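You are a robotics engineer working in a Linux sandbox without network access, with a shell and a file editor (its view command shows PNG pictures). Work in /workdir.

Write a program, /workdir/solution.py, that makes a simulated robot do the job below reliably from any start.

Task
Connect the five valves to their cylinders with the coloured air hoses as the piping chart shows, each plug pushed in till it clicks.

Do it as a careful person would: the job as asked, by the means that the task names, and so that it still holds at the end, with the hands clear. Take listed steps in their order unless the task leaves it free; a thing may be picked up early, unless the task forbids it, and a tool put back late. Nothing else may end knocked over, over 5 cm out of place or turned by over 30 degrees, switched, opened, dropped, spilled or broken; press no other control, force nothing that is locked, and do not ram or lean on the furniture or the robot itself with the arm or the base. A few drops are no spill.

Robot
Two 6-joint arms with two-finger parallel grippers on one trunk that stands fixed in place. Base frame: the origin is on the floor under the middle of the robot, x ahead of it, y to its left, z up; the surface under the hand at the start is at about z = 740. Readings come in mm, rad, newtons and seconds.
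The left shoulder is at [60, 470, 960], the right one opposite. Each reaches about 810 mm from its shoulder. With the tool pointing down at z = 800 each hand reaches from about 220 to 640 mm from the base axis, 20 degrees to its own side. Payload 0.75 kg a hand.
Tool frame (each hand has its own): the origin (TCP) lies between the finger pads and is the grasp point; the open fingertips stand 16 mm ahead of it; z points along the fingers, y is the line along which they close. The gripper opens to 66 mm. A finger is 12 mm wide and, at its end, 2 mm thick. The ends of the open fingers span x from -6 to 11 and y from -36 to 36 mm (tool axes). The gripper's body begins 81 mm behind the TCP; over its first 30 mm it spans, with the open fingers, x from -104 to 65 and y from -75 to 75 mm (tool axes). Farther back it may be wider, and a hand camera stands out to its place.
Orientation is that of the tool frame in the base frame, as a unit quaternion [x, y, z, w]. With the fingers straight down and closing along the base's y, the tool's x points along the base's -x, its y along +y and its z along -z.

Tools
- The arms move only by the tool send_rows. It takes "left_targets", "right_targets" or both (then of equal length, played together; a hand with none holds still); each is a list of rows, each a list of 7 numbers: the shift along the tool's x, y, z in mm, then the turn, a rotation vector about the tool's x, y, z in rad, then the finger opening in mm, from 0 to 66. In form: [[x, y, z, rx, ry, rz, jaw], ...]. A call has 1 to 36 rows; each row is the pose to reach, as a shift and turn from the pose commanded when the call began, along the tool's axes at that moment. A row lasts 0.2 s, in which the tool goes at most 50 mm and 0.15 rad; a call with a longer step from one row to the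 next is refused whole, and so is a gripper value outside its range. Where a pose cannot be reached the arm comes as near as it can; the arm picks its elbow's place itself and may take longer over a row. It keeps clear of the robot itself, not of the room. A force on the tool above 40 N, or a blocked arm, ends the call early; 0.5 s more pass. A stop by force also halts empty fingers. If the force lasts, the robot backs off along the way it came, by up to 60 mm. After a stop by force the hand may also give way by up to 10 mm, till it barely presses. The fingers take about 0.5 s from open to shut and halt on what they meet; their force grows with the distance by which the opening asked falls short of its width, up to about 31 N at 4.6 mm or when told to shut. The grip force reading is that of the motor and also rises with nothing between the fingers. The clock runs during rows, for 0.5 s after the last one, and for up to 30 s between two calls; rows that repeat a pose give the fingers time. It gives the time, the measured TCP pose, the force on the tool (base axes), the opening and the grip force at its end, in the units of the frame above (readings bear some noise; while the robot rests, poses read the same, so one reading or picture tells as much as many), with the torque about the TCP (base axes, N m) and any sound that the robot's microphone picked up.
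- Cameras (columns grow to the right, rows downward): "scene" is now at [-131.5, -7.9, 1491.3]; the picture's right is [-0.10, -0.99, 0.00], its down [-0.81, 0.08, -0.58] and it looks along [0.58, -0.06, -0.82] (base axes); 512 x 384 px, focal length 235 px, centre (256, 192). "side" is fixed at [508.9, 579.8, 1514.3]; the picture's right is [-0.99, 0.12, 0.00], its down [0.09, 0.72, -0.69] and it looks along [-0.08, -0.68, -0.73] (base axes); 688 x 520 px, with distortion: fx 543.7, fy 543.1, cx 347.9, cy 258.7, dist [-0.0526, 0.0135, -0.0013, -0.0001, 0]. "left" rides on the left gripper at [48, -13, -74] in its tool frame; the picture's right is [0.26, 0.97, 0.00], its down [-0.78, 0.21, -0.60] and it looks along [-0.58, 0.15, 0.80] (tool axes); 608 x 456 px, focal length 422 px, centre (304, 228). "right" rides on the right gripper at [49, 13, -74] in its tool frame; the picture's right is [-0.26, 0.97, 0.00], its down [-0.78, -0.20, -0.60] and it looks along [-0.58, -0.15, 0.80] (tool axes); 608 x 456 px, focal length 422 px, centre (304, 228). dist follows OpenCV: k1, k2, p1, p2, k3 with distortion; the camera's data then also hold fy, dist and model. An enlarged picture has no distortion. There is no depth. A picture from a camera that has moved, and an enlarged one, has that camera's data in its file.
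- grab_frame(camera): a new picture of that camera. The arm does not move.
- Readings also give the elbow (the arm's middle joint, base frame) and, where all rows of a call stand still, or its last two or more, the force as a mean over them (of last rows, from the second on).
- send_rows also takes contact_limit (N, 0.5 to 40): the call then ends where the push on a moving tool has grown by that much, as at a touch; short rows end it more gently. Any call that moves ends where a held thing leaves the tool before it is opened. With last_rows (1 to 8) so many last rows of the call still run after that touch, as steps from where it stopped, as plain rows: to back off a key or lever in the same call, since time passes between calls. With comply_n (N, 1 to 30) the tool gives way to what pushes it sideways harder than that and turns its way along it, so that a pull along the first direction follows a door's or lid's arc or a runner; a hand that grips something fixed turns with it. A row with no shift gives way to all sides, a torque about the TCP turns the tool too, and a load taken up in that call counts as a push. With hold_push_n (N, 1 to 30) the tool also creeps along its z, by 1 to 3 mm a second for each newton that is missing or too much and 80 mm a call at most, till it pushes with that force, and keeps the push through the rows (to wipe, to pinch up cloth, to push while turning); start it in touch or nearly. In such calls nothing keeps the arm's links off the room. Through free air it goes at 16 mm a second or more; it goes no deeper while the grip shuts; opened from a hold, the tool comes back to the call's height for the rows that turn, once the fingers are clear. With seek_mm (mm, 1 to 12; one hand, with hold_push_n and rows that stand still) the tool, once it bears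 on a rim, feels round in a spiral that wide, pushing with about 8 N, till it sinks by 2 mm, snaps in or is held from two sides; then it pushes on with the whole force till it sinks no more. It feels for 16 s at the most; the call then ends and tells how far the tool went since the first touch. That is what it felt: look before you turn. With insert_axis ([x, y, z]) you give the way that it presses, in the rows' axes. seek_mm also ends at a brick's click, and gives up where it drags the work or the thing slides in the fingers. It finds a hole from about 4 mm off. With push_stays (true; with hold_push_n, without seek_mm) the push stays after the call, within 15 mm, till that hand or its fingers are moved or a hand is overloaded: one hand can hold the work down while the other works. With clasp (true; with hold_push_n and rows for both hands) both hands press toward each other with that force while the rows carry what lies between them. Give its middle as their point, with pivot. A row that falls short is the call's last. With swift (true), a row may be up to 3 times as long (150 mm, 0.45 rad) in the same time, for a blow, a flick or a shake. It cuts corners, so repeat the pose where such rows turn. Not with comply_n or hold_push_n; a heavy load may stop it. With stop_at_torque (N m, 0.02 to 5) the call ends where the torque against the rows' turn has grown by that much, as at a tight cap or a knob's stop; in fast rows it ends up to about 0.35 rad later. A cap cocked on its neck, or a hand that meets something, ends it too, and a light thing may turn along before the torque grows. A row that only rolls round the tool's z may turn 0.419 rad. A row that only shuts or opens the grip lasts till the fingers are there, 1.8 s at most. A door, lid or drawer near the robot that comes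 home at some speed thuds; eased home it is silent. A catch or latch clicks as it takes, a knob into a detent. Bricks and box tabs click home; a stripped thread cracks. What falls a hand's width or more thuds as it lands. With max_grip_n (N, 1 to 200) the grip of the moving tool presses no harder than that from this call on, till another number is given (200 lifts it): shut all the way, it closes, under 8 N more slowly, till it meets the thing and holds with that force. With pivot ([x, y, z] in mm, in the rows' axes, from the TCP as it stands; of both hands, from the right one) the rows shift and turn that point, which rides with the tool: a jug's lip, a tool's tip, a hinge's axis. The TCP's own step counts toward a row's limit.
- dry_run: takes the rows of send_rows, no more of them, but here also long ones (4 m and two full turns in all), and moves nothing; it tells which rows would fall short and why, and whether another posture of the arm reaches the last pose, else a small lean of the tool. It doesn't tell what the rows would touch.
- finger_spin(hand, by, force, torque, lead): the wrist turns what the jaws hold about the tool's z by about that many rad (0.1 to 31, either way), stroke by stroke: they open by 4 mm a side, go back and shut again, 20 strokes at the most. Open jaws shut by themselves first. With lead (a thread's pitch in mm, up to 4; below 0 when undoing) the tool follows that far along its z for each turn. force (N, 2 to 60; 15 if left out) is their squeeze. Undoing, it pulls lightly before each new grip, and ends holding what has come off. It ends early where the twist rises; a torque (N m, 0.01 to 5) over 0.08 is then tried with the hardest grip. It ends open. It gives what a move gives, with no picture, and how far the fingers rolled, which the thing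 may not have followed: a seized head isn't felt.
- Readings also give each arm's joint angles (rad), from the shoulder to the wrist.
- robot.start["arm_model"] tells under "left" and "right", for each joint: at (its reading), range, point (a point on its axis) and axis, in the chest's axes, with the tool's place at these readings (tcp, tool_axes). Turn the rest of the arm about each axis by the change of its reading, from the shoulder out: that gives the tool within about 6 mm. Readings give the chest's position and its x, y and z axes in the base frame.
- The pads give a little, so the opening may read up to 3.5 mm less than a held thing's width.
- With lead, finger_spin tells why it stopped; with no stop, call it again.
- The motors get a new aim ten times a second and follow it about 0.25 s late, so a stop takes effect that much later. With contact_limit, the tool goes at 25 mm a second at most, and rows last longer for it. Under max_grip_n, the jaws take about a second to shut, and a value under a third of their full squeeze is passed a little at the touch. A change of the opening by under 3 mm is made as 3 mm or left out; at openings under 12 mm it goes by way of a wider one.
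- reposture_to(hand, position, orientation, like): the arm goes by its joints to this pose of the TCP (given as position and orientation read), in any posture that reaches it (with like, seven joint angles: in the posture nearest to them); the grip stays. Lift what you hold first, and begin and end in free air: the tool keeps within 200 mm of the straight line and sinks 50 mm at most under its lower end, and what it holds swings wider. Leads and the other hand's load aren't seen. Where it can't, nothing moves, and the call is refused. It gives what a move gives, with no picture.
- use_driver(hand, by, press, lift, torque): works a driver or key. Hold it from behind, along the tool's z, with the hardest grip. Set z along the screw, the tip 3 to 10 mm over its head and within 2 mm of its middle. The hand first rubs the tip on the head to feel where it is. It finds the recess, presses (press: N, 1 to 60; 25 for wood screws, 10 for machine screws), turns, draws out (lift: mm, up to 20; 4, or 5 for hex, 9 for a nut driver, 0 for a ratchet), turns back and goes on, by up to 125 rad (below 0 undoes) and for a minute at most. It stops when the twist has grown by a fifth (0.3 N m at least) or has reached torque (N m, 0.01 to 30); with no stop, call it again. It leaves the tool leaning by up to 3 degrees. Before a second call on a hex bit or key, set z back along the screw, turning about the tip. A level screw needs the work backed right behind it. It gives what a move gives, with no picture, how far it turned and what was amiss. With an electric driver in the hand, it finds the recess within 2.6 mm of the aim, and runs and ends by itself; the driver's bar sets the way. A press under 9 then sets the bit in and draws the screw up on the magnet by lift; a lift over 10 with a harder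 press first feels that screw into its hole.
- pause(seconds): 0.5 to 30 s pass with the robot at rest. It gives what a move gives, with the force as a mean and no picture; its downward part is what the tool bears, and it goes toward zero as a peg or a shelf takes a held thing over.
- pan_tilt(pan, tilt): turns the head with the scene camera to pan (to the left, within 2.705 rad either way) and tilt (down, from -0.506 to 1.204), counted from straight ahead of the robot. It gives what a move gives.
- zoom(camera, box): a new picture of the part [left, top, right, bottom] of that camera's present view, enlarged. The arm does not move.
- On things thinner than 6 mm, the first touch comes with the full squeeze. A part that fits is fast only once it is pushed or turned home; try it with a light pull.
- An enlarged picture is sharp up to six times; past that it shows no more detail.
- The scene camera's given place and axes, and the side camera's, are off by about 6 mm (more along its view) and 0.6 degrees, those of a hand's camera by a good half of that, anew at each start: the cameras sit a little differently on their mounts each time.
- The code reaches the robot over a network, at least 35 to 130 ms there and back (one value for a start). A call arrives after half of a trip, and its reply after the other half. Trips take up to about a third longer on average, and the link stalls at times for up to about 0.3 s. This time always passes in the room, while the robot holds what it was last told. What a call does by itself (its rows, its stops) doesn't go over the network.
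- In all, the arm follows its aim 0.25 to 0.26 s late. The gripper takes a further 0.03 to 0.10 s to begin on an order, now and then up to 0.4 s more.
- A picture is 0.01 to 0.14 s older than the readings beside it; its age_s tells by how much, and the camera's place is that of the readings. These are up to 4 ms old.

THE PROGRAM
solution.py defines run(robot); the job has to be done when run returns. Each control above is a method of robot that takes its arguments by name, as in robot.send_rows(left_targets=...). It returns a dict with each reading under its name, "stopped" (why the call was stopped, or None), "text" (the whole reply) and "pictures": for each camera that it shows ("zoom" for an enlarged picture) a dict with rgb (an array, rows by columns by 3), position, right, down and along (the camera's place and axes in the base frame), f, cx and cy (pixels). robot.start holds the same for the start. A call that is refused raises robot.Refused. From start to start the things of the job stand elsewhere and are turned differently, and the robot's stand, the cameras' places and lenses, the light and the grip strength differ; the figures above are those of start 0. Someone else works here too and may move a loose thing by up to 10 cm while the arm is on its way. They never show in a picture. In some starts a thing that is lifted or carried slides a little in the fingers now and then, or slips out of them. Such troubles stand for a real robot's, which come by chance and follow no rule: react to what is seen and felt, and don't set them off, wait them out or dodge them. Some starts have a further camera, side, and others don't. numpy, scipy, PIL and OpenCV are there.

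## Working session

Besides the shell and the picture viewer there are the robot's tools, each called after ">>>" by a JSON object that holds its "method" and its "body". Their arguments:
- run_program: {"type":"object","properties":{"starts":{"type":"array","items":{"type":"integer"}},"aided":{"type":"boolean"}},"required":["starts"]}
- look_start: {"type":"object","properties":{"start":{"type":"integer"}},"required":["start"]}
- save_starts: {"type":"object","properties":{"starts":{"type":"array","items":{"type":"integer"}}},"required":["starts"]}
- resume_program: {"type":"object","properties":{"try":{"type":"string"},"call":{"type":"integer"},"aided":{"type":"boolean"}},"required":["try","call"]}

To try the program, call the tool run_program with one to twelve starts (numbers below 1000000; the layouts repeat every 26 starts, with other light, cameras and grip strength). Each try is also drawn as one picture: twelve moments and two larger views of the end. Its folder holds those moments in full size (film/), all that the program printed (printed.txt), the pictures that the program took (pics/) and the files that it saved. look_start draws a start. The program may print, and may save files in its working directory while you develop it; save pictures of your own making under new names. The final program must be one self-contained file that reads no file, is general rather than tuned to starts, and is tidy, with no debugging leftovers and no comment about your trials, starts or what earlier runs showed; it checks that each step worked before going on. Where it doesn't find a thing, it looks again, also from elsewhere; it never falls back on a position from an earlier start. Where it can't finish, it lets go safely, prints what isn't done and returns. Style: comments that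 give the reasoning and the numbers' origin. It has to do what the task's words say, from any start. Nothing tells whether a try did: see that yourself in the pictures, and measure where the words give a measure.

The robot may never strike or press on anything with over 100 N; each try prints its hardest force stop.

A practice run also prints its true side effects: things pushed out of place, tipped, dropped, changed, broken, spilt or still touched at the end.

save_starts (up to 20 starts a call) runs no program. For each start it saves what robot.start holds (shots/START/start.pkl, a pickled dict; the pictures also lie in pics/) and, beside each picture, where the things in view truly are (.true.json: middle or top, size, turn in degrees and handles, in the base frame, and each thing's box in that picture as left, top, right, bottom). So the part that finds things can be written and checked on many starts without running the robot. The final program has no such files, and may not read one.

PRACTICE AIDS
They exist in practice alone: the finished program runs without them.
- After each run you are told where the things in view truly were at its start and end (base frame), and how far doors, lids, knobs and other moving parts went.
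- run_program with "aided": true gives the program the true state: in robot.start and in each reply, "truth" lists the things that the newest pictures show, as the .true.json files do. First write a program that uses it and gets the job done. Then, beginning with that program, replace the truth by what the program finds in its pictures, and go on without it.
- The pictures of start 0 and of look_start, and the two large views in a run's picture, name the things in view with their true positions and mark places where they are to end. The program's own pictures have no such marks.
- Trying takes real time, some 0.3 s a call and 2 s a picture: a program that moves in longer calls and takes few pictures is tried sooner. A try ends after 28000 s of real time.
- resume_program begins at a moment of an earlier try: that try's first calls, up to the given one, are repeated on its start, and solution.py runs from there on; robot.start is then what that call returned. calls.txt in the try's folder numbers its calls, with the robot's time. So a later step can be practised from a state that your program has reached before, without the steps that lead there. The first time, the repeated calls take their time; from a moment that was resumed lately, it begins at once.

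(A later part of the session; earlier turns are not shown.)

```bash
cd /workdir && sed -n 330,620p src/p7_job.py
```

```text
        try:
            sighting = self.insert(hand, colour, port, roll)
        finally:
            if self.robot.clicks > clicks:
                self.clicked.add(port)
                self.seated.add(port)
                hand.held = None
        hand.set_jaw(OPENING - 3)
        T = hand.pose()
        hand.step_to(shifted(T, -14 * X + 14 * T[:3, :3] @ [-np.sin(LEAN), 0, -np.cos(LEAN)]))
        hand.step_to(shifted(T, -55 * X + 55 * Z))
        hand.learn(sighting)

    # ---- choosing what to do

    def ports(self, colour):
        return [port for port, c in enumerate(self.colours) if c == colour]

    def empty_ports(self, colour):
        return [port for port in self.ports(colour) if port not in self.seated]

    def loose_ends(self, colour):
        """For each loose end of a hose: its plug (None if that does not show) and the hose's line from there."""
        line = self.survey.lines[colour]
        lines = [line, line[::-1]] if len(line) > 12 else []
        for port in self.seated.intersection(self.ports(colour)):
            lines = sorted(lines, key=lambda line: -np.linalg.norm(line[0] - PORT_Y[port] * Y))[:1]
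        plugs = [None] * len(lines)
        for plug in self.survey.plugs[colour][::-1] if lines else []:
            for guess, truly in self.misjudged:
                if np.linalg.norm(apply(guess, 30 * X) - apply(plug, 30 * X)) < 5:
                    plug = truly
            plugs[np.argmin([np.linalg.norm(line[0] - plug[:3, 3]) for line in lines])] = plug
        return list(zip(plugs, lines))

    def crowding(self, colour, plug, margin=0.):
        """From 0 to 1 as other hoses come from just outside the open fingers to touching the sleeve.

        A connected hose may hang in the air, where the head camera misplaces it by some 8 mm.
        """
        room = min(self.survey.finger_room(plug, [c]) - 8 * (not self.empty_ports(c)) for c in COLOURS if c != colour)
        return np.clip((21 + margin - room) / (9 + margin), 0, 1)

    def low_ways(self, port):
        """The ways to a port with the hose trailing on the bench. Far from its shoulder an arm's weak waist yields."""
        rolls = [(port_roll(hand, PLAIN_HOLD, port), hand) for hand in self.hands]
        lever = lambda hand: abs(apply(hand.rack, PORT_Y[port] * Y)[1] - hand.arm.points[1, 1])
        return [(roll[0] + max(0, lever(hand) - 450) / 1.5, hand, None) for roll, hand in rolls if roll]

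    def high_ways(self, colour, port, other):
        """The ways to a port that lay the hose out afresh, each with the best place for the other port's plug."""
        ways, second = [], Goal(colour, other, self.low_ways(other))
        # A hand lays the hose to its own side. Were the other port not there too, the hose would have to cross itself.
        for cost, hand, _ in (way for way in self.low_ways(port) if way[1].sign * (port - other) > 0):
            places = []
            for awkward, x, out in FAR_PLACES:
                far = np.array([x, PORT_Y[port] + hand.sign * out, LYING])
                plug = frame(spin(Z, hand.sign * 80 * DEG), far - 15 * X)  # it slides a little as it lands
                onward, free = self.direct(second, plug, 8), self.survey.value(self.survey.foreign, far[None])[0]
                if onward and lowering(hand, PLAIN_HOLD, port, far, self.survey):
                    places.append((onward.cost + awkward + max(0, 85 - free) + 40 * self.crowding(colour, plug, 35), far))
            ways += [(cost + c / 2, hand, far) for c, far in sorted(places, key=lambda place: place[0])[:1]]
        return ways

    def direct(self, goal, plug, spare=0.):
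        """The step that takes a plug straight to its port, or None."""
        steps = []
        for cost, hand, far in goal.ways:
            grip = best_grip(PLUGGING_GRIPS, hand, plug, self.survey, spare)
            if grip:
                if far is not None:  # from the other side a hose is not drawn out first, but torn up under any loops
                    cost += max(0, 100 - hand.sign * plug[1, 3]) * (.7 if self.survey.over[goal.colour] else .2)
                steps.append(Step(cost + grip[0], goal.colour, goal.port, hand, grip[1], plug, far=far))
        return cheapest(steps)

    def moving(self, goal, handle, ahead=0.):
        """The step that lays a plug where it can be gripped for its port, or None.

        The handle is the plug itself, or a place on the hose with the plug so many mm ahead of it.
        """
        colour, port, ways = goal
        grips = [(grip.cost(hand, handle, self.survey), hand, grip) for hand in self.hands
                 for grip in (HOSE_GRIPS if ahead else MOVING_GRIPS)]
        grips = sorted((g for g in grips if g[0] is not None), key=lambda g: g[0])[:8]
        # From a seated plug the hose runs straight for some 85 mm before it bends.
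        anchors = [(-90, PORT_Y[p], LYING) for p in self.ports(colour) if p in self.seated]
        reach, end = .88 * (HOSE_LENGTH - 85 - ahead), apply(handle, ahead * X)
        least_way = min(35 + 20 * sum(step.port == port for step in self.history), 100)
        places, turns = [], range(-25, 26, 25) if ahead else range(-150, 151, 25)
        for x, dy, turn in itertools.product(range(-115, -221, -26), range(-240, 241, 40), turns if grips else []):
            place = plug = frame(spin(Z, heading(handle) + turn * DEG), (x, handle[1, 3] + dy, LYING))
            shift = place[:3, 3] - handle[:3, 3]
            onward = shift @ handle[:3, 0]
            if ahead:  # what is ahead of the fingers is pushed, or else trails after them
                way = unit(end + max(0, onward) * handle[:3, 0] - place[:3, 3])
                plug = frame(spin(Z, np.arctan2(way[1], way[0])), place[:3, 3] + ahead * way)
            if (np.linalg.norm(shift) > least_way and abs(heading(plug)) < 115 * DEG
                    and self.survey.value(self.survey.foreign, plug[None, :3, 3]) > 60
                    and all(.45 * reach < np.linalg.norm(place[:3, 3] - anchor) < reach for anchor in anchors)):
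                # Turning is dear, since the hose springs most of the way back; and pushed, it buckles.
                cost = np.linalg.norm(shift) / 4 + abs(turn) + max(0, -onward) / 4
                places.append((cost + 100 * self.crowding(colour, plug, 12), place, plug))
        easiest = min(way[0] for way in ways)
        for cost, place, plug in sorted(places, key=lambda p: p[0])[:120]:
            then = self.direct(goal, plug, 8)
            if then and then.cost < easiest + 40:
                for grip_cost, hand, grip in grips:
                    if grip.cost(hand, place, self.survey) is not None:
                        return Step(then.cost + 40 + cost / 2 + grip_cost, colour, port, hand, grip, handle, ahead > 0, place)
        return None

    def bare_handles(self, colour, line, indices):
        """Places at which a hand can grip a hose itself, as (cost, index in its line, handle)."""
        for i in indices:
            way = line[i - 3] - line[i + 3]
            handle = frame(spin(Z, np.arctan2(way[1], way[0])), line[i]) @ frame(p=-GRIP * X)
            if any(best_grip(HOSE_GRIPS, hand, handle, self.survey) for hand in self.hands):
                # Near the rack a hose may hang in the air, where the head camera misplaces it.
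                yield (150 * self.crowding(colour, handle, 5) + max(0, line[i, 0] + 60)
                       + self.repeats(colour, handle, True)), i, handle

    def tugging(self, goal, line):
        """The step that frees a plug by its hose: from under others, off the rack or up over the bench's edge."""
        hidden = np.clip(HOSE_LENGTH - 5 * len(line), 0, 180)
        handles = self.bare_handles(goal.colour, line, range(10, min(len(line) - 25, 50), 3))
        for cost, i, handle in sorted(handles, key=lambda h: h[0] + h[1])[:4]:
            step = self.moving(goal, handle, 5 * i + hidden)
            if step:
                return step._replace(cost=step.cost + cost + i + 40)
        return None

    def swinging(self, goal, line):
        """The step that lays a half connected hose out toward its empty port, wherever its plug is now."""
        steps = []
        for anchor in self.seated.intersection(self.ports(goal.colour)):
            indices = range(max(4, len(line) - 66), len(line) - 36, 2)  # 180 to 330 mm from the port
            for cost, i, handle in self.bare_handles(goal.colour, line, indices):
                along = 5 * (len(line) - 1 - i) + np.linalg.norm(line[-1, :2] - (0, PORT_Y[anchor]))
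                *via, place = quarter_turn(handle, anchor, np.sign(anchor - goal.port), along)
                cost += 170 + abs(along - 270) / 2 + 3 * max(0, 20 - self.survey.value(self.survey.foreign, line[[i]])[0])
                for hand, grip in itertools.product(self.hands, HOSE_GRIPS):
                    costs = [grip.cost(hand, stop, self.survey) for stop in (handle, *via[:3], place)]
                    if None not in costs:
                        steps.append(Step(cost + max(costs), *goal[:2], hand, grip, handle, True, place, via))
        return cheapest(steps)

    def repeats(self, colour, handle, moves):
        """What it costs to grip a hose where a step of the same kind has gripped it before."""
        return sum(80 for step in self.history if step.colour == colour and (step.place is not None) == moves
                   and np.linalg.norm(step.handle[:3, 3] - handle[:3, 3]) < 25)

    def step_for(self, goal, ends, extra=0.):
        """The cheapest way to bring one of some ends to a port; roundabout ones are worked out only if they can win."""
        if not goal.ways:
            return None
        plugs, steps = [plug for plug, _ in ends if plug is not None], []
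        for way, least, weight in ((self.direct, 0, 130), (self.moving, 40, 70)):
            for plug in plugs:
                burden = weight * self.crowding(goal.colour, plug) + self.repeats(goal.colour, plug, least > 0)
                if not any(step.cost < least + burden for step in steps) and (step := way(goal, plug)):
                    steps.append(step._replace(cost=step.cost + burden))
        if not any(step.cost < 110 for step in steps):
            steps += [way(goal, line) for _, line in ends for way in (self.tugging, self.swinging)]
        step = cheapest(steps)
        extra += 50 * max(0, sum(earlier.port == goal.port for earlier in self.history) - 2)
        return step and step._replace(cost=step.cost + extra)

    def first_step(self, colour):
        """The step that begins a loose hose.

        If no hand can lift it, it is drawn along the bench: each end to the port on its own side, or it would kink.
        """
        ports, ends = self.empty_ports(colour), self.loose_ends(colour)
        steps = [self.step_for(Goal(colour, port, self.high_ways(colour, port, other)), ends)
                 for port, other in (ports, ports[::-1])]
        if len(ends) == 2 and not any(step and step.cost < 220 for step in steps):
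            ends.sort(key=lambda end: -end[1][0, 1])
            for port, end, side in zip(ports, ends, (1, -1)):
                # A hose whose other end lies straight before the port springs out over the bench's edge.
                risk = max(0, 300 - side * (PORT_Y[port] - end[1][-1, 1]))
                steps.append(self.step_for(Goal(colour, port, self.low_ways(port)), [end], 220 + risk))
        return cheapest(steps)

    def next_step(self):
        """The next step: a hose that is begun is finished, or else the easiest one is begun.

        The one nearest the rack comes first, since the others' loops would cover it, and close to the rack
        their plugs would shut it in for good. A hose waits for a loose one on top of it, which it would take along.
        """
        loose, steps = {colour for colour in COLOURS if len(self.empty_ports(colour)) == 2}, []
        for colour in filter(self.empty_ports, COLOURS):
            if colour not in loose:
                port, = self.empty_ports(colour)
                steps.append(self.step_for(Goal(colour, port, self.low_ways(port)), self.loose_ends(colour), -200))
            elif step := self.first_step(colour):
                depth = -self.survey.lines[colour][:, 0].mean()
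                covered = step.place is None and bool(self.survey.over[colour] & loose)
                begun = any(earlier.colour == colour for earlier in self.history[-1:])
                steps.append(step._replace(cost=step.cost + depth - 5 * max(0, 80 - depth) + 200 * covered - 120 * begun))
        return cheapest(steps)

    # ---- doing it

    def recover(self, step):
        """After a setback: takes the force off, and lays down what the hand holds."""
        hand = step.hand
        with contextlib.suppress(Setback):
            hand.relax()
        if hand.held is not None and hand.gap > .6:
            if np.linalg.norm(self.tip(hand, step.port)) < 90:
                with contextlib.suppress(Setback):
                    hand.step_to(shifted(hand.pose(), -20 * X))
            for place in [p for p in self.refuges if step.grip.cost(hand, p, self.survey, -4) is not None][:2]:
                with contextlib.suppress(Setback):
                    return self.lay_down(step, place)
        with contextlib.suppress(Setback):
            self.let_go(step)

    def carry_out(self, step):
        try:
            self.take(step)
            if step.place is None:
                self.plug_in(step)
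            else:
                self.lay_down(step, step.place, step.via)
        except (Setback, np.linalg.LinAlgError) as setback:
            print('Setback with the %s hose for %s: %s' % (step.colour, PORTS[step.port], setback))
            self.recover(step)
        if step.port not in self.seated:
            self.history.append(step)
        self.park(step.hand)

    def check_ports(self):
        """Looks at the bench afresh. A port counts as empty again if it looks so and its hose bears that out."""
        survey = self.survey = Survey(self.bench_views(), self.camera)
        self.seated = set(self.clicked)
        for port in self.clicked:
            colour = self.colours[port]
            astray = (len(survey.plugs[colour]) > len(set(self.ports(colour)) - self.clicked)
                      or survey.near(np.array([-10, PORT_Y[port], LYING]), [colour]) > 30)
            if astray and not survey.shows_plug(port, colour):
                self.seated.remove(port)

    def work(self):
        for hand in self.hands:
            hand.reposture(self.parking(hand))
        if not self.look_round():
            raise Setback('the rack or the chart cannot be made out')
        for hand in self.hands:
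            if not self.calibrate(hand):
                raise Setback('the %s hand does not see the rack' % hand.side)
        for _ in range(MOST_STEPS):
            self.check_ports()
            if len(self.seated) == len(PORTS):
                return
            step = self.next_step()
            if step:
                self.carry_out(step)
            elif not self.look_round():
                raise Setback('no loose plug can be seen or reached')
        self.check_ports()


def cheapest(steps):
    return min(filter(None, steps), key=lambda step: step.cost, default=None)


def next_try(misses):
    """The likeliest place of the bore (y, z), given where the tip has met the face."""
    places = np.mgrid[-4:4.1:.25, -4:4.1:.25].reshape(2, -1).T
    odds = (1 + (places ** 2).sum(1) / 1.5) ** -2
    for miss in misses:
        odds *= 1 - .85 * np.exp(-(((places - miss) ** 2).sum(1) / .9) ** 2)
    return places[cv2.GaussianBlur(odds.reshape(33, 33), (0, 0), 2).argmax()]


def run(robot):
    job = Job(robot)
    try:
        job.work()
    except Setback as setback:
        print('Stopped: %s' % setback)
    empty = [name for port, name in enumerate(PORTS) if port not in job.seated]
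    print('Not connected: ' + ', '.join(empty) if empty else 'All ten plugs have clicked into their ports.')
```

```bash
cd /workdir && cat src/p4_scene.py; cat src/dev.py
```

```text
# ---------------------------------------------------------------- the head camera

def top_view(views, to_camera, xs, ys, z):
    """The pictures laid on a level plane, rows along X and columns along Y, and which one shows each place."""
    grid = np.stack(np.meshgrid(xs, ys, [z], indexing='ij'), -1)[:, :, 0]
    points = apply(to_camera, grid)
    pixels = [view.pixels(points) for view in views]
    margins = np.array([view.margin(uv) for view, uv in zip(views, pixels)])
    source = np.where(margins.max(0) > 1, margins.argmax(0), -1)
    image = np.zeros(grid.shape, np.float32)
    for i, (view, uv) in enumerate(zip(views, pixels)):
        image[source == i] = sample(view.rgb, uv)[source == i]
    return image, source


def locate_rack(views, bench_z):
    """The rack's pose in the base frame and the head camera's in the rack's, or None."""
    camera, height = views[0].pose, bench_z - BENCH
    xs, ys = np.arange(330., 760), np.arange(-650., 600)
    image, _ = top_view(views, inverse(camera), xs, ys, height)
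    r, g, b = cv2.split(np.log(image + 10))
    brass = np.clip(np.minimum(r, g) - b - .2, 0, .4)
    # A ring is brass with none above, below or beside it, which a yellow hose cannot mimic.
    spot = cv2.blur(brass, (15, 15))
    around = [np.roll(spot, k, axis) for axis in (0, 1) for k in (-20, 20)]
    spot = np.clip(spot - np.max(around, 0), 0, .12)
    guesses = []
    for yaw in np.arange(-20, 20.1, 1) * DEG:
        votes = sum(np.roll(spot, np.round([y * np.sin(yaw), -y * np.cos(yaw)]).astype(int), (0, 1)) for y in PORT_Y)
        i, j = np.unravel_index(votes.argmax(), votes.shape)
        guesses.append((votes.max(), yaw, xs[i], ys[j]))
    _, yaw, x, y = max(guesses)
    rough = frame(spin(Z, yaw), (x, y, height))
    # The rack stands level on the bench; the camera is off by some 6 mm and 0.6 degrees.
    place = lambda e: rough @ nudge([e[6], e[7], 0, 0, 0, e[8]])
    prior = np.diag(np.array([6, 6, 10, .6 * DEG, .6 * DEG, .6 * DEG, 30, 30, 5 * DEG]) ** 2)
    fit = Fit(views, rack_edges, lambda e: nudge(e[:6]) @ inverse(camera) @ place(e), prior, [6, 4, 3, 2, 2])
    return (place(fit.x), inverse(fit.pose)) if fit.share > .6 else None


def zoom_tiles(robot, whole, corners):
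    """Enlarged pictures, side by side and overlapping, that cover some points of the base frame."""
    uv = whole.pixels(apply(inverse(whole.pose), corners))
    low, high = np.maximum(uv.min(0), 0), np.minimum(uv.max(0), whole.size)
    height = high[1] - low[1]
    width = min(height * 4 / 3, high[0] - low[0])
    count = int(np.ceil((high[0] - low[0] - 20) / (width - 20)))
    boxes = [[left, low[1], left + width, high[1]] for left in np.linspace(low[0], high[0] - width, count)]
    return [zoom(robot, 'scene', b) for b in boxes]


def grab(robot, camera):
    return View(robot.grab_frame(camera=camera)['pictures'][camera])


def zoom(robot, camera, edges):
    return View(robot.zoom(camera=camera, box=[int(round(e)) for e in edges])['pictures']['zoom'])


def sheets(view, column):
    """Boxes round the upper part of the sheets of warm white paper in a picture, those near a column first."""
    r, g, b = cv2.split(np.log(view.rgb + 10))
    bright = np.minimum(g, b) > np.percentile(g, 95) - .45
    warmth = r - b - np.percentile((r - b)[bright], 25)
    found = []
    for rank, mask in enumerate([bright & (warmth > level) for level in (.07, .11, .04)]
                                + [g > np.percentile(g, 95) - .15]):
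        mask = cv2.morphologyEx(np.uint8(mask), cv2.MORPH_OPEN, np.ones((2, 2)))
        for outline in cv2.findContours(mask, cv2.RETR_EXTERNAL, cv2.CHAIN_APPROX_SIMPLE)[0]:
            x, y, w, h = cv2.boundingRect(outline)
            if 60 < min(w, h) and max(w, h) < 220:
                edges = np.clip([x - 5, y - 3, x + w + 5, y + (w + 10) * .75 - 3], 0, np.tile(view.size, 2))
                found.append((abs(x + w / 2 - column) > w, rank, tuple(edges)))
    return [edges for _, _, edges in sorted(found)]


# The shares of red, green and blue that each of the chart's inks takes from the paper.
INKS = {'red': (.2, .75, .72), 'blue': (.77, .6, .15), 'yellow': (.08, .22, .8), 'green': (.8, .4, .62),
        'black': (.82, .8, .78)}


def read_chart(view):
    """The hose colour for each port, or None.

    The chart draws the ten parts as a row of boxes in the order in which they stand on the rack,
    and each hose as a line of its colour that hangs from two boxes. A cut just under the boxes
    therefore meets ten thin strokes; all cuts that do so vote.
    """
    paper = cv2.blur(cv2.dilate(view.rgb, np.ones((41, 41))), (41, 41))
    ink = 1 - view.rgb / (paper + 1)
    inks = np.array([unit(share) for share in INKS.values()])
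    columns, votes = np.arange(view.size[0]), collections.Counter()
    for slope, row in itertools.product(np.arange(-.2, .21, .02), range(0, view.size[1], 3)):
        cut = ink[np.clip(row + slope * (columns - columns.mean()), 0, view.size[1] - 1).astype(int), columns]
        flips = np.flatnonzero(np.diff(np.r_[0, cut.max(1) > .45, 0])).reshape(-1, 2)
        strokes = [cut[a:b].mean(0) for a, b in flips if 1 < b - a < 13 and cut[a:b].max() > .55]
        if len(strokes) == len(PORTS):
            colours = tuple(list(INKS)[(inks @ stroke).argmax()] for stroke in strokes)
            if len({colours[port] for port in VALVES}) == 5 and all(colours.count(c) == 2 for c in INKS):
                votes[colours] += 1
    colours, count = max(votes.items(), key=lambda vote: vote[1], default=(None, 0))
    return colours if count >= max(3, .7 * votes.total()) else None


class Survey:
    """What lies on the bench now, from the head camera's pictures; `camera` is its pose in the rack's frame."""

    XS, YS = np.arange(-400., 60, 2), np.arange(-600., 560, 2)

    def __init__(self, views, camera):
        self.views, self.T = views, inverse(camera)
        self.image, source = top_view(views, self.T, self.XS, self.YS, LYING)
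        self.grid = np.stack(np.meshgrid(self.XS, self.YS, [LYING], indexing='ij'), -1)[:, :, 0]
        self.bench = np.median(self.image[(source >= 0) & (abs(self.grid[..., 0] + 120) < 100)
                                          & (abs(self.grid[..., 1]) < 350)], 0)
        self.map_bench(source >= 0)
        self.lines = {colour: self.trace(colour) for colour in COLOURS}
        self.plugs = {colour: self.find(colour) for colour in COLOURS}
        self.over = {colour: self.covers(colour) for colour in COLOURS}

    def map_bench(self, seen):
        """Tells open bench, with whatever thin things lie on it, from bulky things and the void round it."""
        r, g, b = cv2.split(np.log((self.image + 10) / (self.bench + 10)))
        green = seen & (abs(g - r) < .14) & (abs(g - b) < .14)
        likes = likeness(self.image, self.bench)
        # Hoses and plugs are under 25 mm thick, and side by side they are still not one colour.
        disc = cv2.getStructuringElement(cv2.MORPH_ELLIPSE, (13, 13))
        thick = lambda mask: cv2.morphologyEx(np.uint8(mask), cv2.MORPH_OPEN, disc) > 0
        self.hoses = {c: (like > .5) & ~thick(like > .5) for c, like in likes.items()}
        bulky = thick(~green & ~np.any(list(self.hoses.values()), 0))
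        self.open = ~bulky & (self.grid[..., 0] < 0)
        for c in COLOURS:
            self.hoses[c] &= (cv2.erode(np.uint8(~bulky), np.ones((3, 3))) > 0) & (self.grid[..., 0] < -2)
        rack = (self.grid[..., 0] > -14) & (self.grid[..., 1] > -400) & (self.grid[..., 1] < 340)
        void = np.minimum.accumulate(bulky)  # all that is before the bench's front edge
        # Each place's distance from things that stand on the bench, and from these or the bench's edges.
        self.things, self.foreign = (cv2.distanceTransform(np.uint8(~bulky | rack | spared), cv2.DIST_L2, 3) * 2
                                     for spared in (void, False))
        self.right_end = self.YS[(green & self.open).sum(0) > 10].min()

    def value(self, image, points):
        """A map's values at points of the rack's frame."""
        uv = np.stack([points[..., 1] - self.YS[0], points[..., 0] - self.XS[0]], -1) / 2 + .5
        return sample(np.float32(image), uv)

    def trace(self, colour):
        """The middle line of what shows of a hose, as points 5 mm apart; it may pass under other hoses."""
        grown = lambda colours, size: cv2.dilate(np.uint8(sum(self.hoses[c] for c in colours)), np.ones((size, size))) > 0
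        own = self.hoses[colour] & (self.foreign > 12)
        if colour == 'black':  # the shaded side of any hose looks black, and so does the shadow by a bulky thing
            own &= ~grown(set(COLOURS) - {colour}, 5) & (self.things > 26)
        _, labels, stats, _ = cv2.connectedComponentsWithStats(np.uint8(own))
        ways = grown(COLOURS, 5)
        points, areas = self.grid[ways], (stats[labels, cv2.CC_STAT_AREA] * own)[ways]
        if not (areas > 40).any():
            return np.zeros((0, 3))
        # The start is the largest piece of the hose; a lone shadow by a foreign thing is not taken for it.
        tree, own, groups = KDTree(points), areas > 8, cv2.connectedComponents(np.uint8(ways))[1][ways]
        sure = own & (self.foreign[ways] > 30)
        end = (areas * (1 + 100 * sure * (groups == np.bincount(groups, sure).argmax()))).argmax()
        graph = tree.sparse_distance_matrix(tree, 3, output_type='coo_matrix').multiply(np.where(own, 1, 12)).tocsr()
        # The place farthest along the hose from any of its points is an end, and from there the other end.
        for _ in range(2):
            cost, before = dijkstra(graph, indices=end, return_predecessors=True)
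            gains = np.linalg.norm(points - points[np.maximum(before, 0)], axis=1) * np.where(own, 1, -.4)
            gone = np.zeros(len(points))
            for i in np.argsort(cost)[1:np.isfinite(cost).sum()]:
                gone[i] = gone[before[i]] + gains[i]
            end = gone.argmax()
        path = [end]
        while before[path[-1]] >= 0:
            path.append(before[path[-1]])
        line = np.array([np.average(points[near], 0, own[near] + .01) for near in tree.query_ball_point(points[path], 9)])
        along = np.r_[0, np.linalg.norm(np.diff(line, axis=0), axis=1).cumsum()]
        return np.array([np.interp(np.arange(0, along[-1] + 1, 5), along, values) for values in line.T]).T

    def covers(self, colour):
        """The hoses that lie on top of this one: where they pass, its colour is missing from its line."""
        line, others = self.lines[colour], set(COLOURS) - {colour}
        line = np.linspace(line[:-1], line[1:], 3, endpoint=False).reshape(-1, 3)
        if len(line):
            shown = ~np.any([self.hoses[c] for c in others], 0) if colour == 'black' else self.hoses[colour]
            line = line[self.value(shown, line) < .3]
        return {c for c in others if (np.linalg.norm(line[:, None] - self.lines[c], axis=2) < 6).any()}

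    def find(self, colour):
        """The loose plugs of a colour, best first; one that shows less clearly counts only at an end of its hose."""
        core = (cv2.blur(np.float32(self.hoses[colour]), (5, 5)) > .7) & (self.things > 12) & (self.grid[..., 0] < -18)
        plugs = []
        for view in self.views:
            like = likeness(view.rgb, self.bench)[colour]
            for score, plug in find_plugs(view, self.T, like, self.grid[core], np.arange(0, 360, 6) * DEG):
                margin = view.margin(view.pixels(apply(self.T @ plug, [[-40, 0, 0], [25, 0, 0]]))).min()
                plugs.append((score + min(margin, 0) / 50, plug))
        kept, line = [], self.lines[colour]
        for score, plug in sorted(plugs, key=lambda found: -found[0]):
            sleeve = apply(plug, GRIP * X)
            ends = [end for end in (line, line[::-1]) if len(line) > 12 and np.linalg.norm(end[0] - sleeve) < 28]
            if ends and (ends[0][0] - ends[0][10]) @ plug[:3, 0] < 0:  # a plug points away from its hose
                plug = plug @ frame(spin(Z, np.pi), 2 * GRIP * X)
            if score > (1 if ends else 1.25) and all(np.linalg.norm(sleeve - apply(k, GRIP * X)) > 22 for k in kept):
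                kept.append(plug)
        return kept

    def shows_plug(self, port, colour):
        """Whether a port holds a sleeve of the colour. Black is told by the brass that it hides under the bore."""
        alongs, height = ((HEX_FRONT,), -6.5) if colour == 'black' else (range(-20, -3, 2), 0)
        points = apply(self.T @ seat(port), list(itertools.product(alongs, (-3, 0, 3), (height,))))
        view = max(self.views, key=lambda view: view.margin(view.pixels(points)).min())
        rgb = sample(view.rgb, view.pixels(points))
        r, g, b = np.log(rgb.mean(0) + 10)
        return min(r, g) - b < .1 if colour == 'black' else likeness(rgb, self.bench)[colour].mean() > .25

    def clearance(self, points):
        """The least distance of points from the foreign things on the bench and from the bench's right end.

        Such things are taken to be up to 70 mm high and to fill all that they cover in the picture.
        """
        low = points[points[:, 2] < BENCH + 70]
        eye = inverse(self.T)[:3, 3]
        shadows = eye + (low - eye) * ((LYING - eye[2]) / (low[:, 2:] - eye[2]))
        return min(self.value(self.things, shadows).min() if len(low) else 99, points[:, 1].min() - self.right_end)

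    def near(self, point, colours):
        """How near these hoses come to a point."""
        return np.linalg.norm(np.vstack([self.lines[c] for c in colours] + [1000 * Z]) - point, axis=1).min()

    def finger_room(self, plug, colours):
        """How near (mm) the middle lines of these hoses come to where the fingers grip a plug.

        Another plug counts as two hoses side by side, and the fingers are narrow along the plug.
        """
        flanks = np.mgrid[-18:19:6, -5:6:10, 0:1].reshape(3, -1).T
        others = [self.lines[c] for c in colours] + [apply(p, flanks) for c in colours for p in self.plugs[c]]
        others = apply(inverse(plug), np.vstack(others + [1000 * Z])) - GRIP * X
        others[:, 0] = np.maximum(abs(others[:, 0]) - 5, 0) * 2
        return np.linalg.norm(others, axis=1).min()


# ================= DEV LOGGING (not part of the final program)
import pickle, time, traceback, os
np.set_printoptions(precision=1, suppress=True, linewidth=220)
LOG = []; T0 = time.time(); STATE = dict(n=0, truth=None, t=0, k=0, out=[])
def say(*a):
    STATE['out'].append('[%d %.0fs] ' % (STATE['n'], STATE['t']) + ' '.join(str(x) for x in a))
class Spy:
    def __init__(s, robot): s.r = robot; s.start = robot.start; s.Refused = robot.Refused
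    def __getattr__(s, name):
        def call(**k):
            r = getattr(s.r, name)(**k); STATE['n'] += 1; STATE['t'] = r.get('time_s', STATE['t'])
            if r.get('truth'): STATE['truth'] = r['truth']
            if r['stopped']: say('STOPPED', r['stopped'][:200])
            for l in r['text'].split('\n'):
                if 'heard' in l: say(l)
            return r
        return call
def _img(view, k=1):
    im = (255 * (np.clip(view.rgb[..., ::-1], 0, 255) / 255.) ** .7).astype('uint8')
    return cv2.resize(im, None, fx=k, fy=k, interpolation=cv2.INTER_CUBIC)
def _draw(view, model, T, im, k=1):
    E, uv, n, sc = project_edges(view, model(inverse(T)[:3, 3]), T)
    if len(E):
        d, f = find_edges(view, E, uv, n, 2); good = f & (abs(d) < 2.5 * np.hypot(E[ACCURACY] * sc, .25))
        for p, g in zip(uv, good): cv2.circle(im, tuple(int(v * 16) for v in p * k - .5), 12, (255, 255, 0) if g else (0, 0, 255), -1, cv2.LINE_AA, 4)
def _save(tag, im, flip=True):
    im = np.ascontiguousarray(im[::-1, ::-1]) if flip else im
    cv2.imwrite('d%04d_%s.jpg' % (STATE['n'], tag), im, [1, 88])
def _patch(owner, name, after=None, before=None):
    old = getattr(owner, name) if owner else globals()[name]
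    def new(*a, **k):
        if before: before(*a, **k)
        out = old(*a, **k)
        if after: after(out, *a, **k)
        return out
    setattr(owner, name, new) if owner else globals().__setitem__(name, new)
def _true(colour, near, hand):
    best = None
    for t in STATE['truth'] or []:
        if t['name'] == colour + ' hose plug':
            p = apply(inverse(hand.rack @ nudge(hand.errors[8:14])), t['centre'])
            if best is None or np.linalg.norm(p - near) < np.linalg.norm(best - near): best = p
    return None if best is None else best - near
_lastfit = {}
def _fit_plug(fit, view, colour, T, prior, search=True):
    _lastfit['plug'] = (view, colour, fit, view.hidden.copy())
    if search: say('    search share %.2f x' % fit.share, fit.x[:3], fit.x[3:] / DEG)
    LOG.append(dict(kind='plugfit', n=STATE['n'], colour=colour, T=T, prior=prior, search=search, pose=fit.pose, share=fit.share, f=view.f))
_patch(None, 'fit_plug', _fit_plug)
def _plugpic(im=None, T=None):
    view, colour, fit, hidden = _lastfit['plug']; h, view.hidden = view.hidden, hidden
    im = _img(view) if im is None else im
    _draw(view, lambda e: plug_edges(e, colour), fit.pose if T is None else T, im); view.hidden = h
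    return im
def _desc(T): return '%s yaw %.0f pitch %.1f' % (T[:3, 3], heading(T) / DEG, np.arcsin(T[2, 0]) / DEG)
_old_spot = Job.spot
def _spot(hand, step, expected, doubt):
    plug = _old_spot(hand, step, expected, doubt)
    if plug is None: say(' spot NONE')
    else: say(' spot', _desc(plug), 'moved', plug[:3, 3] - expected[:3, 3])
    if not step.bare: _save('spot', _plugpic())
    return plug
Job.spot = staticmethod(_spot)
def _hose(F, view, colour, T):
    im = _img(view)
    for G, c in ((T, (0, 0, 255)), (F, (255, 255, 0))):
        if G is not None: cv2.polylines(im, [view.pixels(apply(G, [[GRIP - 18, 0, -5], [GRIP + 18, 0, -5]])).astype(int)], False, c, 1)
    _save('spot', im)
_patch(None, 'find_hose', _hose)
def _held(held): return 'held %s lean %.1f skew %.1f' % (apply(held, GRIP * X), np.arctan2(held[2, 0], -held[0, 0]) / DEG, np.arcsin(held[1, 0]) / DEG)
_patch(Job, 'take', lambda out, job, s: say(' took gap', s.hand.gap, _held(s.hand.held)), lambda job, s: say('TAKE', s.hand.side, s.colour, PORTS[s.port], _desc(s.handle), 'lean %.0f roll %.0f' % (s.grip.lean / DEG, s.grip.roll / DEG), 'back' * s.grip.backward, 'BARE' * bool(s.bare), 'crowd %.2f cost %.0f' % (job.crowding(s.colour, s.handle), s.cost)) or STATE.update(k=STATE['k'] + 1))
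_patch(Job, 'lay_down', None, lambda job, s, place, via=(): (STATE.pop('port', None), say('LAY', _desc(place), 'SWING' * bool(via))))
def _feel(out, job, hand, view, colour, search):
    if 'felt' not in STATE: say(' felt', _held(hand.held), 'share %.2f' % hand.clarity); _save('took', _plugpic(None, hand.mount @ hand.held)); STATE['felt'] = 1
_patch(Job, 'feel', _feel)
def _sight(out, hand, view, y, wide=0):
    im = _img(view); _draw(view, rack_edges, hand.to_camera(), im); _lastfit['rack'] = im
    if wide: say(' sight', hand.side, out is not None, numbers(hand.fix)[:3], numbers(hand.fix)[3:] / DEG); _save('cal', im)
_patch(Hand, 'sight_rack', _sight)
def _align(out, job, hand, colour, port, search=False, wide=0):
    P = hand.pose() @ hand.held; at = frame(p=PORT_Y[port] * Y); fx = numbers(inverse(at) @ hand.fix @ at)
    say('  align tip', job.tip(hand, port), 'dir %.1f %.1f' % (heading(P) / DEG, np.arcsin(P[2, 0]) / DEG), _held(hand.held), 'share %.2f' % _lastfit['plug'][2].share, 'rack', out is not None, 'fix', fx[:3], fx[3:] / DEG)
    _save('align', _plugpic(_lastfit['rack'], hand.mount @ hand.held)); STATE['port'] = port
_patch(Job, 'align', _align)
_patch(Job, 'plug_in', lambda *a: say('SEATED'), lambda job, s: (say('PLUG', s.colour, PORTS[s.port], np.round((port_roll(s.hand, s.hand.held, s.port) or (0, 0))[1] / DEG), 'far', s.far), STATE.pop('port', None), STATE.pop('felt', None)))
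_patch(Job, 'push', lambda out, job, hand, port, *a: say('  push', job.robot.clicks > len(job.seated), 'f', STATE.get('lastf'), 'depth %.1f' % job.tip(hand, port)[0], 'lag0 %.0f' % (1e3 * (hand.aim - hand.q)[0])), lambda job, hand, port, *a: say('  touch', job.tip(hand, port)))
_patch(Hand, 'press', None, lambda hand, T, lead, force, at: STATE.update(force=force[0], lastf=force[0]))
def _sent(out, hand, aims):
    LOG.append(dict(kind='move', n=STATE['n'], side=hand.side, q=hand.q, aim=hand.aim, pose=hand.pose(), gap=hand.gap, F=hand.reply[hand.side + '_wrist_force']))
    if 'port' in STATE and hand.held is not None:
        P = hand.pose() @ hand.held
        say('     tip', Job.tip(hand, STATE['port']), 'dir %.1f %.1f' % (heading(P) / DEG, np.arcsin(P[2, 0]) / DEG), 'f', STATE.pop('force', ''), 'F', np.array(hand.reply[hand.side + '_wrist_force']), 'lag', np.round((hand.aim - hand.q) * 1e3).astype(int))
_patch(Hand, 'send', _sent)
def _survey(out, S, views, camera):
    STATE.pop('port', None)
    im = (255 * (S.image[..., ::-1] / 255) ** .75).astype('uint8')
    cv2.drawContours(im, cv2.findContours(np.uint8(S.open), cv2.RETR_LIST, cv2.CHAIN_APPROX_NONE)[0], -1, (255, 0, 255), 1)
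    px = lambda p: (int((p[1] - S.YS[0]) / 2), int((p[0] - S.XS[0]) / 2))
    for c, l in S.lines.items():
        if len(l): [cv2.circle(im, px(p), 4, (255, 255, 255), 1) for p in l[[0, -1]]]
    for c, l in S.plugs.items():
        for F in l: cv2.arrowedLine(im, px(F[:3, 3]), px(apply(F, [50, 0, 0])), (255, 255, 255), 1)
    _save('survey', im); LOG.append(dict(kind='survey', n=STATE['n'], camera=camera, count=len(views), truth=STATE['truth']))
_patch(Survey, '__init__', _survey)
_print = print
def print(*a): say('PRINT', *a)
def run(robot):
    job = Job(Spy(robot))
    try:
        if 'RESUME' in globals(): RESUME(job)
        job.work()
    except Exception: say(traceback.format_exc()); _print(traceback.format_exc()[-500:])
    _print('seated', len(job.seated), 'steps', STATE['k'], 'cpu %.0f' % time.process_time(), 'real %.0f' % (time.time() - T0))
    open('dev.txt', 'w').write('\n'.join(STATE['out']) + '\n')
    pickle.dump(dict(log=LOG, colours=job.colours, hands=[dict(side=h.side, rack=h.rack, mount=h.mount, errors=h.errors) for h in job.hands]), open('log.pkl', 'wb'))
_old_travel = travel
def travel(hand, goal, survey, held=None, pace=1.):
    _old_travel(hand, goal, survey, held, pace)
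    if held is not None: say('  carried', (hand.pose() @ held)[:3, 3], 'err', hand.pose()[:3, 3] - goal[:3, 3], 'F', np.array(hand.reply[hand.side + '_wrist_force']))
MOST_STEPS = 26
```

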